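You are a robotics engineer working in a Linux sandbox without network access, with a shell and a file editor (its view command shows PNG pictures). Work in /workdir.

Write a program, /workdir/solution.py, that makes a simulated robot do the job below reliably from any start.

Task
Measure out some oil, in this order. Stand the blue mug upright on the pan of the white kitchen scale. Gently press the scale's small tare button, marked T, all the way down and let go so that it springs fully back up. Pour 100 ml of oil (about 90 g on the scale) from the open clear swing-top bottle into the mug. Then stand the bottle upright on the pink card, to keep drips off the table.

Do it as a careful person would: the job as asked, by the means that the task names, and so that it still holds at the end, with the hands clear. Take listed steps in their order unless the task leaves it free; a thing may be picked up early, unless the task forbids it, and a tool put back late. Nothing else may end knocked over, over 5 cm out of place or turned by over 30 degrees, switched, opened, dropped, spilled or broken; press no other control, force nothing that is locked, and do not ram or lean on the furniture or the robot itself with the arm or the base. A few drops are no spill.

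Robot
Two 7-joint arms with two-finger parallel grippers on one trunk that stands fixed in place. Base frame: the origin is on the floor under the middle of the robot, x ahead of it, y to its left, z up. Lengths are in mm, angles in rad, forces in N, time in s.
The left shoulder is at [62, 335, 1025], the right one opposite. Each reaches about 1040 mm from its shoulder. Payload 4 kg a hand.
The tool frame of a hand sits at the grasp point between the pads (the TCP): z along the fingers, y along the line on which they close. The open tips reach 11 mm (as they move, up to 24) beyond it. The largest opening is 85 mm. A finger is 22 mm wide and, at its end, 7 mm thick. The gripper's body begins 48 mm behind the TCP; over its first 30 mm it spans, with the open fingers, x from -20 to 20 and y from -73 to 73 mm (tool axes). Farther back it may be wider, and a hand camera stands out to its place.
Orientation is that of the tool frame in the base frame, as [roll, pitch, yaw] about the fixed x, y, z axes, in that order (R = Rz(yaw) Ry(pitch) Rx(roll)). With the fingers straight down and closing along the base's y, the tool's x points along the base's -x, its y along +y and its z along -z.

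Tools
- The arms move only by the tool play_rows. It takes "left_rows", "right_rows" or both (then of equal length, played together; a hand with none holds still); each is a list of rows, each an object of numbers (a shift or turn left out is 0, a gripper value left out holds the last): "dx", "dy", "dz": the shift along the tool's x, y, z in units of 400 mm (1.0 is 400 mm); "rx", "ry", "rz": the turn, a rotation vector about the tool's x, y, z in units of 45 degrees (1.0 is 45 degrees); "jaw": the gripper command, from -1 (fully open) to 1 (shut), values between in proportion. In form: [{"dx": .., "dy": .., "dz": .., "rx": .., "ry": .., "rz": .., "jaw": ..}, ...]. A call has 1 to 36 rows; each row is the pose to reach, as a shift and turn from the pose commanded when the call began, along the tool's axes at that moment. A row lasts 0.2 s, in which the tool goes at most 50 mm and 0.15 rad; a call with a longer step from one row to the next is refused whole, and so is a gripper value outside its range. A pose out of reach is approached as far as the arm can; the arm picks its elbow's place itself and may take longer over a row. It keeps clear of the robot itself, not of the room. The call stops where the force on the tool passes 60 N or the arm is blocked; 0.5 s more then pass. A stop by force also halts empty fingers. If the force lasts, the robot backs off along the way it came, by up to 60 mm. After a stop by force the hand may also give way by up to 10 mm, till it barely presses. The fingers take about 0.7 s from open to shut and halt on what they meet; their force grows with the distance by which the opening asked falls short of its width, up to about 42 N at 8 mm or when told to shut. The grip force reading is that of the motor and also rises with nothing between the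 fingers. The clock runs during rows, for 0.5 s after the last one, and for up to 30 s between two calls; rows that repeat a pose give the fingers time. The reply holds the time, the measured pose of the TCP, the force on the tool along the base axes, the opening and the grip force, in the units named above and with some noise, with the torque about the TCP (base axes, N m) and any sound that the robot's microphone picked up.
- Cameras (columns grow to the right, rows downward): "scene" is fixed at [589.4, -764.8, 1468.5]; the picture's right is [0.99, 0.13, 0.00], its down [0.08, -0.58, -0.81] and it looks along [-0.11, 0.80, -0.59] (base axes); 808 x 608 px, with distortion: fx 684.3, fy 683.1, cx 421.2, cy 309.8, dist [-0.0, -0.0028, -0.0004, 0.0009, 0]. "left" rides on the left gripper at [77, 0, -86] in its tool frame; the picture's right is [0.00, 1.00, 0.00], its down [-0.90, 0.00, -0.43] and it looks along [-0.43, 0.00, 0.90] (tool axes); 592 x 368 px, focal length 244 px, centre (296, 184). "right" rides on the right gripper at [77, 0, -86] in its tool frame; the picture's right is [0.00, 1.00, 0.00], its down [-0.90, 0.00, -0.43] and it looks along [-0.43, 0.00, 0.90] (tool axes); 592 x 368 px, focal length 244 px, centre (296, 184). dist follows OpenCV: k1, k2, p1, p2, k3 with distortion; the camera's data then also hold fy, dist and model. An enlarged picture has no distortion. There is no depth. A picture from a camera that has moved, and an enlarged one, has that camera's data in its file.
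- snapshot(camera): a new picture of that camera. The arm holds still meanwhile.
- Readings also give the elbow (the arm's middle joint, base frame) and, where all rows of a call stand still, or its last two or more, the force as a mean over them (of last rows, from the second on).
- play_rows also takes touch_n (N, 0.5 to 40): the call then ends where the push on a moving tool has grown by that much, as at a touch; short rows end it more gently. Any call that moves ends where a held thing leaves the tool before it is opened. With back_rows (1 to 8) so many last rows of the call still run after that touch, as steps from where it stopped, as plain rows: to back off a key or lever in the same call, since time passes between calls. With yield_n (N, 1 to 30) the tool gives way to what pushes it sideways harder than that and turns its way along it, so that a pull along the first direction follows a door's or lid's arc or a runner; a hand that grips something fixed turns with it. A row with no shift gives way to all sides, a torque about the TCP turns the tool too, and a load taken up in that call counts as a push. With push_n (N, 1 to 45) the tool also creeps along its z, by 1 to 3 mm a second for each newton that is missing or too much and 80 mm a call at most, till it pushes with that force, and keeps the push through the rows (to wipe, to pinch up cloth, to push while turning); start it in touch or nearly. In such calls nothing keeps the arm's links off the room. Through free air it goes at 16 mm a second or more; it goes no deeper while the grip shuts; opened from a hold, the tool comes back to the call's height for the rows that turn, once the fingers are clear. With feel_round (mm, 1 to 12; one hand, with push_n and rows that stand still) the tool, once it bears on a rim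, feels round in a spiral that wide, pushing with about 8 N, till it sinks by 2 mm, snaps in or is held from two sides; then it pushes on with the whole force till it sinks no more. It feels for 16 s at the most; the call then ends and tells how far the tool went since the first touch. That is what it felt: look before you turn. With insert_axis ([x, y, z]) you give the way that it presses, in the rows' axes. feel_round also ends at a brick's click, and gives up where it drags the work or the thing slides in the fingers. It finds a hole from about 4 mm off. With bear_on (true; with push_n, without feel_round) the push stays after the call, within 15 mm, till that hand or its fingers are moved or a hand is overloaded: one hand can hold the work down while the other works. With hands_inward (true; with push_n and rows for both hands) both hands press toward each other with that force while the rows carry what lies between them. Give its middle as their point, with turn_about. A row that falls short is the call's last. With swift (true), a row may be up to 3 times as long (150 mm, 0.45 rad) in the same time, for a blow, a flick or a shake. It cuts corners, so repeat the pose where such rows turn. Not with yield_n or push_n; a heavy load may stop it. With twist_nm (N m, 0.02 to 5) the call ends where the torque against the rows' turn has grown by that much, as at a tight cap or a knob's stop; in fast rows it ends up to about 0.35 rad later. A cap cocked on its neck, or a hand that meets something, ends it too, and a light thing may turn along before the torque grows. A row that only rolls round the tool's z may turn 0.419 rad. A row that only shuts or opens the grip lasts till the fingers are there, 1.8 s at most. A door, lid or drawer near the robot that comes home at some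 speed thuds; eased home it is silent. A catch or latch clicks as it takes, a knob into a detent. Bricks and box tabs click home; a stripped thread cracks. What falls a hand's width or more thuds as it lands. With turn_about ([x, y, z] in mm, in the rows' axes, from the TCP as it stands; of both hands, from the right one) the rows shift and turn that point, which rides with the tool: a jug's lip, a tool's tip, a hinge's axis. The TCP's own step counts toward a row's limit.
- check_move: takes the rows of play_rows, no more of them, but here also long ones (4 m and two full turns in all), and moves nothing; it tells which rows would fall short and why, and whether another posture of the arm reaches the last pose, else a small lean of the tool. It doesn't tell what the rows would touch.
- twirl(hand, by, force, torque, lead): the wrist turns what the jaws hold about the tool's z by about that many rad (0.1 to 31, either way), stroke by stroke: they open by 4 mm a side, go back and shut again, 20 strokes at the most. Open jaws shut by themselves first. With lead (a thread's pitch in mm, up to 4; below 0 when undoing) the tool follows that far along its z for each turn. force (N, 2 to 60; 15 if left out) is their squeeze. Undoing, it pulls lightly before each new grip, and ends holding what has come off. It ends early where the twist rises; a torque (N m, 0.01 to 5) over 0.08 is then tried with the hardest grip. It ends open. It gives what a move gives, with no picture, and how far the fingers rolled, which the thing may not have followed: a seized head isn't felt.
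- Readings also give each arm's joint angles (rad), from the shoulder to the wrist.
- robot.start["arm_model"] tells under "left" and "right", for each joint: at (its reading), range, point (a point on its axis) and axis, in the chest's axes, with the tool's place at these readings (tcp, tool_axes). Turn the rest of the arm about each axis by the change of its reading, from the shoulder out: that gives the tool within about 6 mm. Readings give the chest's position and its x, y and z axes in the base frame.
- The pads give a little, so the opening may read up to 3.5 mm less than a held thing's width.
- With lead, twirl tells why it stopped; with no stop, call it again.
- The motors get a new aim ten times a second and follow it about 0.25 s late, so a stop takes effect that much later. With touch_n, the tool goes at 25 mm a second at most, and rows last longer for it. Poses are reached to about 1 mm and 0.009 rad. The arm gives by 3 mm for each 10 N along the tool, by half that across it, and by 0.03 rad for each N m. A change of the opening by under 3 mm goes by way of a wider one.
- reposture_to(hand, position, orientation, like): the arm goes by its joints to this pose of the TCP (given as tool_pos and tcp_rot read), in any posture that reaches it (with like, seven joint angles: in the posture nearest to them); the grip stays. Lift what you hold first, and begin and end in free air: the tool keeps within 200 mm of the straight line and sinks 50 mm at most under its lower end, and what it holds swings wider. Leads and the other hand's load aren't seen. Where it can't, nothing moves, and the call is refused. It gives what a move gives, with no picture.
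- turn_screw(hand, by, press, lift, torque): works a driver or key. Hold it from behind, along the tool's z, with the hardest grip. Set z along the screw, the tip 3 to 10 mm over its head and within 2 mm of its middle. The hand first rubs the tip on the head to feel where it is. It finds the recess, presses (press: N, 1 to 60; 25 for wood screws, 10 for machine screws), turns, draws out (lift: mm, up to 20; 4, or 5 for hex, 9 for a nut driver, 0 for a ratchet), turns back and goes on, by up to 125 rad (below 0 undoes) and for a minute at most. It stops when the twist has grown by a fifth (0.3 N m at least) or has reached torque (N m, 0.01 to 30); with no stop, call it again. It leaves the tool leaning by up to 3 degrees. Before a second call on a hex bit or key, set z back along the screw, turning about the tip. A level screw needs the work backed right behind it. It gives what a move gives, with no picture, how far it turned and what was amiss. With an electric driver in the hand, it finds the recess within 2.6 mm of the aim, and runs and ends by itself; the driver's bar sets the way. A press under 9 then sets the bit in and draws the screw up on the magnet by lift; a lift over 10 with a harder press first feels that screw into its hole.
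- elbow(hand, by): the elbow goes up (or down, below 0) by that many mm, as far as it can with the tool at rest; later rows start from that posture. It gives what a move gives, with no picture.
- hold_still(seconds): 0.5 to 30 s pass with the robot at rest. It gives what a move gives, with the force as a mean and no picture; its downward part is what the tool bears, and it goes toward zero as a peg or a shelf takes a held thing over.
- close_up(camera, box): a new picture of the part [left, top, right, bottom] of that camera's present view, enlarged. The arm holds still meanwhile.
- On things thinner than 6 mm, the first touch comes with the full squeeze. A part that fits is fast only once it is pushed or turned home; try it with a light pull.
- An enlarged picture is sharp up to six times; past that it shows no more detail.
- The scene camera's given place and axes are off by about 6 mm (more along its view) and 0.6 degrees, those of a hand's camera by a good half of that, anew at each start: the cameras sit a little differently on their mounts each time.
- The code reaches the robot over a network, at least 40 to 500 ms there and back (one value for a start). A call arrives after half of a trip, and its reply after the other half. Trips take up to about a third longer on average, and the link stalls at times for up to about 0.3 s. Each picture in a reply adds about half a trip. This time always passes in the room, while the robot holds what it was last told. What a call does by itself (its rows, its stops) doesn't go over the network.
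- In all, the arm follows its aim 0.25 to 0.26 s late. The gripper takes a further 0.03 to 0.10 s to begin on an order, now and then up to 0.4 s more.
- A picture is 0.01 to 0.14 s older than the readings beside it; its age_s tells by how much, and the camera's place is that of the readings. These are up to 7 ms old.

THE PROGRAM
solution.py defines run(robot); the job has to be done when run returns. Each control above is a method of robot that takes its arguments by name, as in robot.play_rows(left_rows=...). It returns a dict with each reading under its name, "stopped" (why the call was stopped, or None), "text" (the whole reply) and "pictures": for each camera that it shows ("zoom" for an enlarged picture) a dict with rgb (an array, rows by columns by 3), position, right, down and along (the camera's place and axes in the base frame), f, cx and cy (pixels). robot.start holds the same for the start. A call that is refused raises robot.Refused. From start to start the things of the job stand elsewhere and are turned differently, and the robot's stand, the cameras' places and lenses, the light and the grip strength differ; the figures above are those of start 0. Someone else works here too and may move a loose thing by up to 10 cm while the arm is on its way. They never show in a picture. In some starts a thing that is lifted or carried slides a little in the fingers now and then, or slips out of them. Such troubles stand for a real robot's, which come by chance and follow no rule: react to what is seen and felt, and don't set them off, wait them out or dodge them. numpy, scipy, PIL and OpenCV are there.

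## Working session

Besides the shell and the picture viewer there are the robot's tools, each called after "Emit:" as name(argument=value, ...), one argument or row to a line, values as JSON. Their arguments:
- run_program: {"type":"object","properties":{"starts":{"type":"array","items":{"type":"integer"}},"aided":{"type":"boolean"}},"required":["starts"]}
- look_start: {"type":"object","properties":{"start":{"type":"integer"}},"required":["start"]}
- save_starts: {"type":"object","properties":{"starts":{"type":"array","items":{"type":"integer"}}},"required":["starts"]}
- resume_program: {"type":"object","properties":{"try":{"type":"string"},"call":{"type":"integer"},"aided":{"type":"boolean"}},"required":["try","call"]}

Start 0 reads:
t: 0.0
left_tool_pos: [358.8, 113.0, 1148.7]
left_tcp_rot: [-3.142, 0.0, 3.141]
left_ft_force: [0.3, 0.9, 0.0]
left_wrist_torque: [-0.02, -0.01, -0.01]
left_width: 85.0
left_grip_force: 0.0
left_joint angles: [0.408, 0.143, -0.262, 1.381, 0.037, 1.623, 2.477]
left_elbow: [115.5, 312.8, 1446.1]
right_tool_pos: [330.8, -179.2, 1222.2]
right_tcp_rot: [3.141, 0.0, -3.142]
right_ft_force: [0.6, -0.2, -0.5]
right_wrist_torque: [0.0, 0.05, 0.01]
right_width: 85.5
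right_grip_force: 0.1
right_joint angles: [0.476, 0.019, -0.028, 1.274, 0.0, 1.848, 2.637]
right_elbow: [67.4, -332.7, 1444.5]
chest position: [-0.1, -0.1, 1024.7]
chest axes: [[1.0, -0.0002, 0.0], [0.0002, 1.0, 0.0], [0.0, 0.0, 1.0]]
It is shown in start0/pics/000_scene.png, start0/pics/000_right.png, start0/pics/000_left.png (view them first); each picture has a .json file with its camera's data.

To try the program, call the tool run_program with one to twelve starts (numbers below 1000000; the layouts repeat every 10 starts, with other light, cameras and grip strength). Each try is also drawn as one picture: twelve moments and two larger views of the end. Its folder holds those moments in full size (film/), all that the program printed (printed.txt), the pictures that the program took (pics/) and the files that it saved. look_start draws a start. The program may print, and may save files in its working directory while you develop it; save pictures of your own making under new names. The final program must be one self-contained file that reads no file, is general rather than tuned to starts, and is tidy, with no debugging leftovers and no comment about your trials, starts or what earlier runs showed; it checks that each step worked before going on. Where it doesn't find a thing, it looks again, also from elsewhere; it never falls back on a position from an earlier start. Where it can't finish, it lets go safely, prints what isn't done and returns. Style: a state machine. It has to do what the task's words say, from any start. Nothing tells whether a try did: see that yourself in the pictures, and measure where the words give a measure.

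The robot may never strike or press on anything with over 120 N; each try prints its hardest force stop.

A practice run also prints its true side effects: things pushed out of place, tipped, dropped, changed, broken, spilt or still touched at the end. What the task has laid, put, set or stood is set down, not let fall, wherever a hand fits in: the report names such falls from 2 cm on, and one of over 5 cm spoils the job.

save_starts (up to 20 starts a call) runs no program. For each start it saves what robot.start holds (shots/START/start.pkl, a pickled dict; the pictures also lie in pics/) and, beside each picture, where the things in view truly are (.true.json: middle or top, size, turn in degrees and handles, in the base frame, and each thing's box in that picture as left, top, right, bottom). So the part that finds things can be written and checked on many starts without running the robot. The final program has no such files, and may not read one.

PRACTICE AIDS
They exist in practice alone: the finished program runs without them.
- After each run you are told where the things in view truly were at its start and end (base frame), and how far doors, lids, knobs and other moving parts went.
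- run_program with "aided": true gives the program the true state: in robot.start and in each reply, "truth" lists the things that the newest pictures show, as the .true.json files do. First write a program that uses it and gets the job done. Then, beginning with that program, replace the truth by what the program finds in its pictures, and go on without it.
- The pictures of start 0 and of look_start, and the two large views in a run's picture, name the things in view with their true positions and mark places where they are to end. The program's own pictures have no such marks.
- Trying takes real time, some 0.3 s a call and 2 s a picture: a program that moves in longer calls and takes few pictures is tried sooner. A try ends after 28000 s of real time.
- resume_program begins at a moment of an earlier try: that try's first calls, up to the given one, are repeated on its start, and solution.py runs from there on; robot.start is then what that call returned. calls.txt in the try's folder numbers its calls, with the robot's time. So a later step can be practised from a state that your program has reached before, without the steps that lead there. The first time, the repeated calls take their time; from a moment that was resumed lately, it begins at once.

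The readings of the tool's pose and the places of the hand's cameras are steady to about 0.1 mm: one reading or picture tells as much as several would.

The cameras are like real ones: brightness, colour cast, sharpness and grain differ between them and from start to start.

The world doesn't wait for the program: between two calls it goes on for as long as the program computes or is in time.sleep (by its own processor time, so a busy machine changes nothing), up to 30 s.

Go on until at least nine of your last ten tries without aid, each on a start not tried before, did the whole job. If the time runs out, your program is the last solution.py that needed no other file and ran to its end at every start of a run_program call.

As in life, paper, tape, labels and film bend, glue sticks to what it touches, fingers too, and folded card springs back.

```bash
cd /workdir; ls -laR . | head -50; cat start0/pics/*.json; nproc; free -g; python3 -c "import cv2, scipy, numpy; print(cv2.__version__, scipy.__version__, numpy.__version__)"; pip list 2>/dev/null
```

```text
.:
total 16
drwxr-xr-x  4 agent agent 4096 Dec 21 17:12 .
drwxr-xr-x 22 root  root  4096 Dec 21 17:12 ..
drwxr-xr-x  2 agent agent 4096 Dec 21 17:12 pics
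drwxr-xr-x  3 agent agent 4096 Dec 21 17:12 start0

./pics:
total 8
drwxr-xr-x 2 agent agent 4096 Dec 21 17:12 .
drwxr-xr-x 4 agent agent 4096 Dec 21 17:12 ..

./start0:
total 12
drwxr-xr-x 3 agent agent 4096 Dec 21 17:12 .
drwxr-xr-x 4 agent agent 4096 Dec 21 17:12 ..
drwxr-xr-x 2 agent agent 4096 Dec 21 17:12 pics

./start0/pics:
total 1240
drwxr-xr-x 2 agent agent   4096 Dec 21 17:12 .
drwxr-xr-x 3 agent agent   4096 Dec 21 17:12 ..
-rw-r--r-- 1 agent agent    192 Jan  1  1970 000_left.json
-rw-r--r-- 1 agent agent 282312 Jan  1  1970 000_left.png
-rw-r--r-- 1 agent agent    189 Jan  1  1970 000_right.json
-rw-r--r-- 1 agent agent 280344 Jan  1  1970 000_right.png
-rw-r--r-- 1 agent agent    272 Jan  1  1970 000_scene.json
-rw-r--r-- 1 agent agent 682009 Jan  1  1970 000_scene.png
{"position": [282.5, 114.4, 1235.1], "right": [-0.001, 1.0, 0.0016], "down": [0.9029, 0.0002, 0.4299], "along": [0.4299, 0.0018, -0.9029], "f": 243.6, "cx": 296.0, "cy": 184.0, "age_s": 0.047}{"position": [253.8, -179.6, 1309.0], "right": [-0.001, 1.0, 0.0014], "down": [0.9028, 0.0003, 0.43], "along": [0.43, 0.0017, -0.9028], "f": 243.6, "cx": 296.0, "cy": 184.0, "age_s": 0.028}{"position": [589.4, -764.8, 1468.5], "right": [0.9914, 0.1306, 0.0], "down": [0.077, -0.5846, -0.8077], "along": [-0.1055, 0.8007, -0.5896], "f": 684.3, "cx": 421.2, "cy": 309.8, "fy": 683.1, "dist": [-0.0, -0.0028, -0.0004, 0.0009, 0], "model": "radial", "age_s": 0.038}2
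               total        used        free      shared  buff/cache   available
Mem:               3           0           3           0           0           3
Swap:              0           0           0
4.12.0 1.16.1 2.3.5
```

View /workdir/start0/pics/000_scene.png

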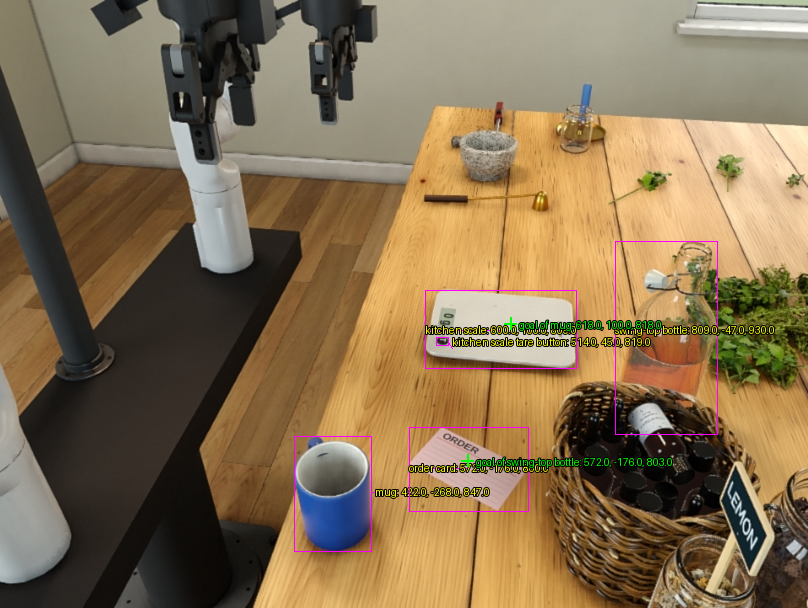

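View /workdir/start0/pics/000_right.png

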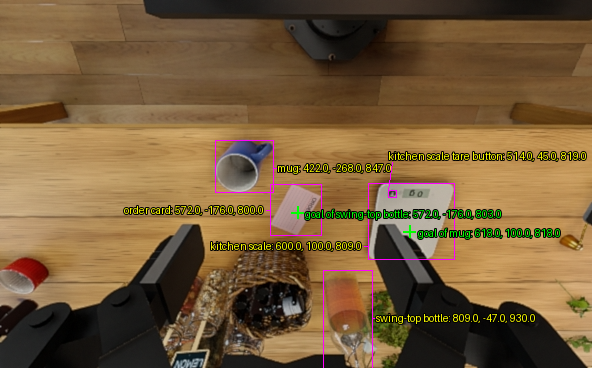

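View /workdir/start0/pics/000_left.png

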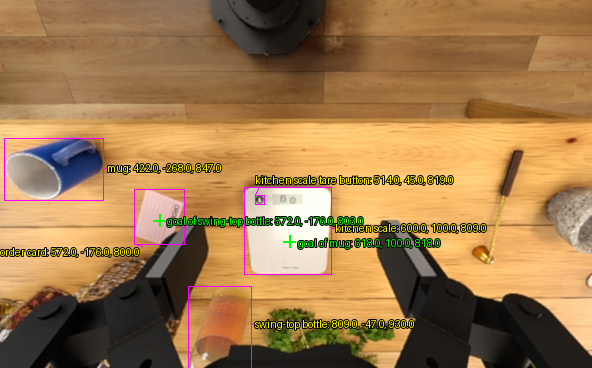

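Emit:
save_starts(
  starts=[0,1,2,3,4,5,6,7,8,9,10,11,12,13,14,15,16,17,18,19],
)

```text
shots/0: start.pkl, pics/000_scene.true.json, pics/000_right.true.json, pics/000_left.true.json
shots/1: start.pkl, pics/000_scene.true.json, pics/000_right.true.json, pics/000_left.true.json
shots/2: start.pkl, pics/000_scene.true.json, pics/000_right.true.json, pics/000_left.true.json
shots/3: start.pkl, pics/000_scene.true.json, pics/000_right.true.json, pics/000_left.true.json
shots/4: start.pkl, pics/000_scene.true.json, pics/000_right.true.json, pics/000_left.true.json
shots/5: start.pkl, pics/000_scene.true.json, pics/000_right.true.json, pics/000_left.true.json
shots/6: start.pkl, pics/000_scene.true.json, pics/000_right.true.json, pics/000_left.true.json
shots/7: start.pkl, pics/000_scene.true.json, pics/000_right.true.json, pics/000_left.true.json
shots/8: start.pkl, pics/000_scene.true.json, pics/000_right.true.json, pics/000_left.true.json
shots/9: start.pkl, pics/000_scene.true.json, pics/000_right.true.json, pics/000_left.true.json
shots/10: start.pkl, pics/000_scene.true.json, pics/000_right.true.json, pics/000_left.true.json
shots/11: start.pkl, pics/000_scene.true.json, pics/000_right.true.json, pics/000_left.true.json
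shots/12: start.pkl, pics/000_scene.true.json, pics/000_right.true.json, pics/000_left.true.json
shots/13: start.pkl, pics/000_scene.true.json, pics/000_right.true.json, pics/000_left.true.json
shots/14: start.pkl, pics/000_scene.true.json, pics/000_right.true.json, pics/000_left.true.json
shots/15: start.pkl, pics/000_scene.true.json, pics/000_right.true.json, pics/000_left.true.json
shots/16: start.pkl, pics/000_scene.true.json, pics/000_right.true.json, pics/000_left.true.json
shots/17: start.pkl, pics/000_scene.true.json, pics/000_right.true.json, pics/000_left.true.json
shots/18: start.pkl, pics/000_scene.true.json, pics/000_right.true.json, pics/000_left.true.json
shots/19: start.pkl, pics/000_scene.true.json, pics/000_right.true.json, pics/000_left.true.json
```

```bash
cd /workdir; ls -R shots/0; cat shots/0/pics/000_scene.true.json; echo; python3 -c "
import pickle
d=pickle.load(open('shots/0/start.pkl','rb'))
for k,v in d.items():
    if k=='pictures':
        for c,p in v.items(): print(c,{a:(b if a!='rgb' else b.shape) for a,b in p.items()})
    else: print(k,repr(v))
"
```

```text
shots/0:
pics
start.pkl

shots/0/pics:
000_left.json
000_left.png
000_left.true.json
000_right.json
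000_right.png
000_right.true.json
000_scene.json
000_scene.png
000_scene.true.json
{"time_s": 0.0, "things": [{"name": "mug", "centre": [422.0, -268.0, 847.0], "size": [116.0, 78.0, 95.0], "yaw": 123.0, "tilt": 0, "foot_top_z": [800.0, 895.0], "handles": [[393.0, -223.0, 855.0]], "box": [294, 436, 371, 551]}, {"name": "kitchen scale pan", "top": [618.0, 100.0, 818.0], "size": [146.0, 140.0], "yaw": -90.0}, {"name": "kitchen scale tare button", "centre": [514.0, 45.0, 819.0], "handles": [[514.0, 45.0, 821.0]], "moves": "slides", "axis": [0.0, 0.0, -1.0], "now": -0.0, "shut_open": [0.0, 2.0], "box": [436, 337, 448, 345]}, {"name": "swing-top bottle", "centre": [809.0, -47.0, 930.0], "size": [97.0, 97.0, 260.0], "yaw": 7.0, "tilt": 0, "foot_top_z": [800.0, 1060.0], "box": [615, 241, 717, 434]}, {"name": "order card", "centre": [572.0, -176.0, 800.0], "size": [127.0, 76.0, 0.0], "yaw": -26.0, "tilt": 0, "foot_top_z": [800.0, 800.0], "box": [409, 427, 528, 511]}, {"name": "kitchen scale", "centre": [600.0, 100.0, 809.0], "size": [170.0, 220.0, 18.0], "yaw": -90.0, "tilt": 0, "foot_top_z": [800.0, 818.0], "box": [425, 290, 576, 368]}]}
stopped None
text 't: 0.0\nleft_tool_pos: [358.8, 113.0, 1148.7]\nleft_tcp_rot: [-3.142, 0.0, 3.141]\nleft_ft_force: [0.3, 0.9, 0.0]\nleft_wrist_torque: [-0.02, -0.01, -0.01]\nleft_width: 85.0\nleft_grip_force: 0.0\nleft_joint angles: [0.408, 0.143, -0.262, 1.381, 0.037, 1.623, 2.477]\nleft_elbow: [115.5, 312.8, 1446.1]\nright_tool_pos: [330.8, -179.2, 1222.2]\nright_tcp_rot: [3.141, 0.0, -3.142]\nright_ft_force: [0.6, -0.2, -0.5]\nright_wrist_torque: [0.0, 0.05, 0.01]\nright_width: 85.5\nright_grip_force: 0.1\nright_joint angles: [0.476, 0.019, -0.028, 1.274, 0.0, 1.848, 2.637]\nright_elbow: [67.4, -332.7, 1444.5]\nchest position: [-0.1, -0.1,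 1024.7]\nchest axes: [[1.0, -0.0002, 0.0], [0.0002, 1.0, 0.0], [0.0, 0.0, 1.0]]'
t 0.0
left_tool_pos [358.8, 113.0, 1148.7]
left_tcp_rot [-3.142, 0.0, 3.141]
left_ft_force [0.3, 0.9, 0.0]
left_wrist_torque [-0.02, -0.01, -0.01]
left_width 85.0
left_grip_force 0.0
left_joint angles [0.408, 0.143, -0.262, 1.381, 0.037, 1.623, 2.477]
left_elbow [115.5, 312.8, 1446.1]
right_tool_pos [330.8, -179.2, 1222.2]
right_tcp_rot [3.141, 0.0, -3.142]
right_ft_force [0.6, -0.2, -0.5]
right_wrist_torque [0.0, 0.05, 0.01]
right_width 85.5
right_grip_force 0.1
right_joint angles [0.476, 0.019, -0.028, 1.274, 0.0, 1.848, 2.637]
right_elbow [67.4, -332.7, 1444.5]
chest position [-0.1, -0.1, 1024.7]
chest axes [[1.0, -0.0002, 0.0], [0.0002, 1.0, 0.0], [0.0, 0.0, 1.0]]
scene {'position': array([ 589.4, -764.8, 1468.5]), 'right': array([0.9914, 0.1306, 0.    ]), 'down': array([ 0.077 , -0.5846, -0.8077]), 'along': array([-0.1055,  0.8007, -0.5896]), 'f': 684.3, 'cx': 421.2, 'cy': 309.8, 'fy': 683.1, 'dist': array([-0.    , -0.0028, -0.0004,  0.0009,  0.    ]), 'model': 'radial', 'age_s': 0.038, 'rgb': (608, 808, 3)}
right {'position': array([ 253.8, -179.6, 1309. ]), 'right': array([-0.001 ,  1.    ,  0.0014]), 'down': array([9.028e-01, 3.000e-04, 4.300e-01]), 'along': array([ 0.43  ,  0.0017, -0.9028]), 'f': 243.6, 'cx': 296.0, 'cy': 184.0, 'age_s': 0.028, 'rgb': (368, 592, 3)}
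left {'position': array([ 282.5,  114.4, 1235.1]), 'right': array([-0.001 ,  1.    ,  0.0016]), 'down': array([9.029e-01, 2.000e-04, 4.299e-01]), 'along': array([ 0.4299,  0.0018, -0.9029]), 'f': 243.6, 'cx': 296.0, 'cy': 184.0, 'age_s': 0.047, 'rgb': (368, 592, 3)}
arm_model {'left': {'at': [0.40788, 0.14329, -0.26128, 1.38003, 0.03683, 1.62298, 2.47715], 'range': [[-3.05433, 3.05433], [-2.19911, 2.19911], [-3.05433, 3.05433], [0.03491, 2.53073], [-3.05433, 3.05433], [-2.04204, 2.04204], [-3.05433, 3.05433]], 'point': [[60.0, 330.0, -128.4], [62.1, 334.9, 0.0], [92.2, 328.9, 208.2], [115.8, 312.0, 416.7], [275.7, 178.6, 427.8], [358.9, 113.2, 433.4], [358.8, 113.0, 265.9]], 'axis': [[0.0, 0.0, -1.0], [0.3967, 0.918, 0.0], [0.131, -0.0566, 0.9898], [0.6179, 0.7854, -0.0369], [0.7861, -0.6159, 0.0523], [0.6168, 0.7871, 0.0], [0.0, 0.0, -1.0]], 'slides': [False, False, False, False, False, False, False], 'tcp': [358.8, 113.0, 123.9], 'tool_axes': [[-1.0, 0.0001, 0.0], [0.0001, 1.0, 0.0], [0.0, 0.0, -1.0]]}, 'right': {'at': [0.477, 0.01885, -0.02775, 1.27426, 0.00052, 1.8483, 2.63684], 'range': [[-3.05433, 3.05433], [-2.19911, 2.19911], [-3.05433, 3.05433], [0.03491, 2.53073], [-3.05433, 3.05433], [-2.04204, 2.04204], [-3.05433, 3.05433]], 'point': [[60.0, -330.0, -128.4], [62.5, -334.8, 0.0], [68.9, -338.6, 210.3], [69.4, -331.2, 420.7], [241.8, -228.7, 477.8], [330.8, -179.3, 506.9], [330.8, -179.2, 339.4]], 'axis': [[0.0, 0.0, 1.0], [-0.4591, 0.8884, 0.0], [-0.0168, -0.0087, -0.9998], [-0.4836, 0.8753, 0.0005], [-0.8419, -0.4649, -0.2741], [-0.4834, 0.8754, 0.0001], [-0.0001, -0.0001, 1.0]], 'slides': [False, False, False, False, False, False, False], 'tcp': [330.8, -179.1, 197.4], 'tool_axes': [[-1.0, 0.0002, -0.0001], [0.0002, 1.0, 0.0001], [0.0001, 0.0001, -1.0]]}}
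```

```bash
cd /workdir; mkdir -p tmp; python3 -c "
import cv2,numpy as np
for g,rng in enumerate([range(0,4),range(4,8),range(8,12)]):
    ims=[cv2.imread(f'shots/{i}/pics/000_scene.png') for i in rng]
    ims=[cv2.resize(i,(808,608)) for i in ims]
    cv2.imwrite(f'tmp/m{g}.png',np.vstack([np.hstack(ims[:2]),np.hstack(ims[2:])]))
"
python3 -c "
import json
for i in range(20):
    print(i, open(f'shots/{i}/pics/000_scene.json').read())
"
```

```text
0 {"position": [589.4, -764.8, 1468.5], "right": [0.9914, 0.1306, 0.0], "down": [0.077, -0.5846, -0.8077], "along": [-0.1055, 0.8007, -0.5896], "f": 684.3, "cx": 421.2, "cy": 309.8, "fy": 683.1, "dist": [-0.0, -0.0028, -0.0004, 0.0009, 0], "model": "radial", "age_s": 0.038}
1 {"position": [855.7, 478.7, 1646.2], "right": [-0.8924, 0.4512, 0.0], "down": [0.3285, 0.6498, -0.6855], "along": [-0.3093, -0.6117, -0.7281], "f": 685.4, "cx": 421.2, "cy": 309.8, "fy": 684.2, "dist": [-0.0, -0.0028, -0.0004, 0.0009, 0], "model": "radial", "age_s": 0.032}
2 {"position": [1042.4, -427.4, 1466.9], "right": [0.5176, 0.8556, 0.0], "down": [0.5262, -0.3184, -0.7885], "along": [-0.6746, 0.4081, -0.615], "f": 827.3, "cx": 421.2, "cy": 309.8, "fy": 825.9, "dist": [-0.0, -0.0028, -0.0004, 0.0009, 0], "model": "radial", "age_s": 0.025}
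3 {"position": [1120.3, 276.5, 1610.3], "right": [-0.6373, 0.7706, 0.0], "down": [0.516, 0.4268, -0.7427], "along": [-0.5723, -0.4734, -0.6696], "f": 770.7, "cx": 421.2, "cy": 309.8, "fy": 769.4, "dist": [-0.0, -0.0028, -0.0004, 0.0009, 0], "model": "radial", "age_s": 0.094}
4 {"position": [645.0, 652.6, 1522.6], "right": [-0.9851, 0.1718, 0.0], "down": [0.1031, 0.5915, -0.7997], "along": [-0.1374, -0.7878, -0.6004], "f": 770.7, "cx": 421.2, "cy": 309.8, "fy": 769.4, "dist": [-0.0, -0.0028, -0.0004, 0.0009, 0], "model": "radial", "age_s": 0.089}
5 {"position": [1076.5, -408.5, 1671.3], "right": [0.4301, 0.9028, 0.0], "down": [0.74, -0.3525, -0.5728], "along": [-0.5171, 0.2463, -0.8197], "f": 571.3, "cx": 421.2, "cy": 309.8, "fy": 570.3, "dist": [-0.0, -0.0028, -0.0004, 0.0009, 0], "model": "radial", "age_s": 0.124}
6 {"position": [902.9, -707.6, 1535.4], "right": [0.8796, 0.4757, 0.0], "down": [0.2925, -0.5408, -0.7887], "along": [-0.3752, 0.6937, -0.6148], "f": 819.9, "cx": 421.2, "cy": 309.8, "fy": 818.5, "dist": [-0.0, -0.0028, -0.0004, 0.0009, 0], "model": "radial", "age_s": 0.13}
7 {"position": [757.3, 393.1, 1596.9], "right": [-0.9135, 0.4069, 0.0], "down": [0.2927, 0.6573, -0.6945], "along": [-0.2826, -0.6344, -0.7195], "f": 688.9, "cx": 421.2, "cy": 309.8, "fy": 687.7, "dist": [-0.0, -0.0028, -0.0004, 0.0009, 0], "model": "radial", "age_s": 0.031}
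8 {"position": [585.9, 702.1, 1424.7], "right": [-0.9987, 0.0504, 0.0], "down": [0.0269, 0.5341, -0.845], "along": [-0.0426, -0.8439, -0.5348], "f": 704.9, "cx": 421.2, "cy": 309.8, "fy": 703.7, "dist": [-0.0, -0.0028, -0.0004, 0.0009, 0], "model": "radial", "age_s": 0.108}
9 {"position": [1137.8, 147.9, 1436.5], "right": [-0.3066, 0.9518, 0.0], "down": [0.5016, 0.1615, -0.8499], "along": [-0.809, -0.2606, -0.5269], "f": 831.2, "cx": 421.2, "cy": 309.8, "fy": 829.8, "dist": [-0.0, -0.0028, -0.0004, 0.0009, 0], "model": "radial", "age_s": 0.065}
10 {"position": [867.3, 534.9, 1421.1], "right": [-0.8881, 0.4597, 0.0], "down": [0.2565, 0.4955, -0.8298], "along": [-0.3815, -0.7369, -0.558], "f": 753.7, "cx": 421.2, "cy": 309.8, "fy": 752.4, "dist": [-0.0, -0.0028, -0.0004, 0.0009, 0], "model": "radial", "age_s": 0.127}
11 {"position": [1098.9, 404.8, 1547.3], "right": [-0.7053, 0.7089, 0.0], "down": [0.4116, 0.4095, -0.8142], "along": [-0.5772, -0.5743, -0.5806], "f": 742.6, "cx": 421.2, "cy": 309.8, "fy": 741.3, "dist": [-0.0, -0.0028, -0.0004, 0.0009, 0], "model": "radial", "age_s": 0.073}
12 {"position": [1052.4, -313.4, 1524.3], "right": [0.3519, 0.936, 0.0], "down": [0.6327, -0.2378, -0.737], "along": [-0.6898, 0.2593, -0.6759], "f": 788.3, "cx": 421.2, "cy": 309.8, "fy": 786.9, "dist": [-0.0, -0.0028, -0.0004, 0.0009, 0], "model": "radial", "age_s": 0.039}
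13 {"position": [678.2, 714.8, 1416.6], "right": [-0.9932, 0.1163, 0.0], "down": [0.0607, 0.5181, -0.8531], "along": [-0.0992, -0.8474, -0.5217], "f": 751.4, "cx": 421.2, "cy": 309.8, "fy": 750.1, "dist": [-0.0, -0.0028, -0.0004, 0.0009, 0], "model": "radial", "age_s": 0.073}
14 {"position": [1102.1, 314.3, 1509.4], "right": [-0.5597, 0.8287, 0.0], "down": [0.4839, 0.3268, -0.8118], "along": [-0.6727, -0.4544, -0.5839], "f": 847.1, "cx": 421.2, "cy": 309.8, "fy": 845.6, "dist": [-0.0, -0.0028, -0.0004, 0.0009, 0], "model": "radial", "age_s": 0.044}
15 {"position": [1261.6, -73.2, 1577.6], "right": [-0.1424, 0.9898, 0.0], "down": [0.6528, 0.0939, -0.7517], "along": [-0.744, -0.107, -0.6595], "f": 702.4, "cx": 421.2, "cy": 309.8, "fy": 701.2, "dist": [-0.0, -0.0028, -0.0004, 0.0009, 0], "model": "radial", "age_s": 0.045}
16 {"position": [768.7, -669.3, 1634.0], "right": [0.9558, 0.294, 0.0], "down": [0.2045, -0.665, -0.7183], "along": [-0.2112, 0.6865, -0.6957], "f": 765.6, "cx": 421.2, "cy": 309.8, "fy": 764.3, "dist": [-0.0, -0.0028, -0.0004, 0.0009, 0], "model": "radial", "age_s": 0.098}
17 {"position": [770.7, 283.3, 1675.2], "right": [-0.8748, 0.4844, 0.0], "down": [0.3955, 0.7143, -0.5773], "along": [-0.2797, -0.5051, -0.8165], "f": 736.5, "cx": 421.2, "cy": 309.8, "fy": 735.3, "dist": [-0.0, -0.0028, -0.0004, 0.0009, 0], "model": "radial", "age_s": 0.099}
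18 {"position": [344.3, 671.0, 1412.0], "right": [-0.9745, -0.2243, 0.0], "down": [-0.1162, 0.5049, -0.8553], "along": [0.1918, -0.8335, -0.5181], "f": 783.4, "cx": 421.2, "cy": 309.8, "fy": 782.1, "dist": [-0.0, -0.0028, -0.0004, 0.0009, 0], "model": "radial", "age_s": 0.03}
19 {"position": [942.8, 829.8, 1648.9], "right": [-0.8916, 0.4528, 0.0], "down": [0.2447, 0.4819, -0.8413], "along": [-0.3809, -0.7502, -0.5405], "f": 847.1, "cx": 421.2, "cy": 309.8, "fy": 845.6, "dist": [-0.0, -0.0028, -0.0004, 0.0009, 0], "model": "radial", "age_s": 0.023}
```

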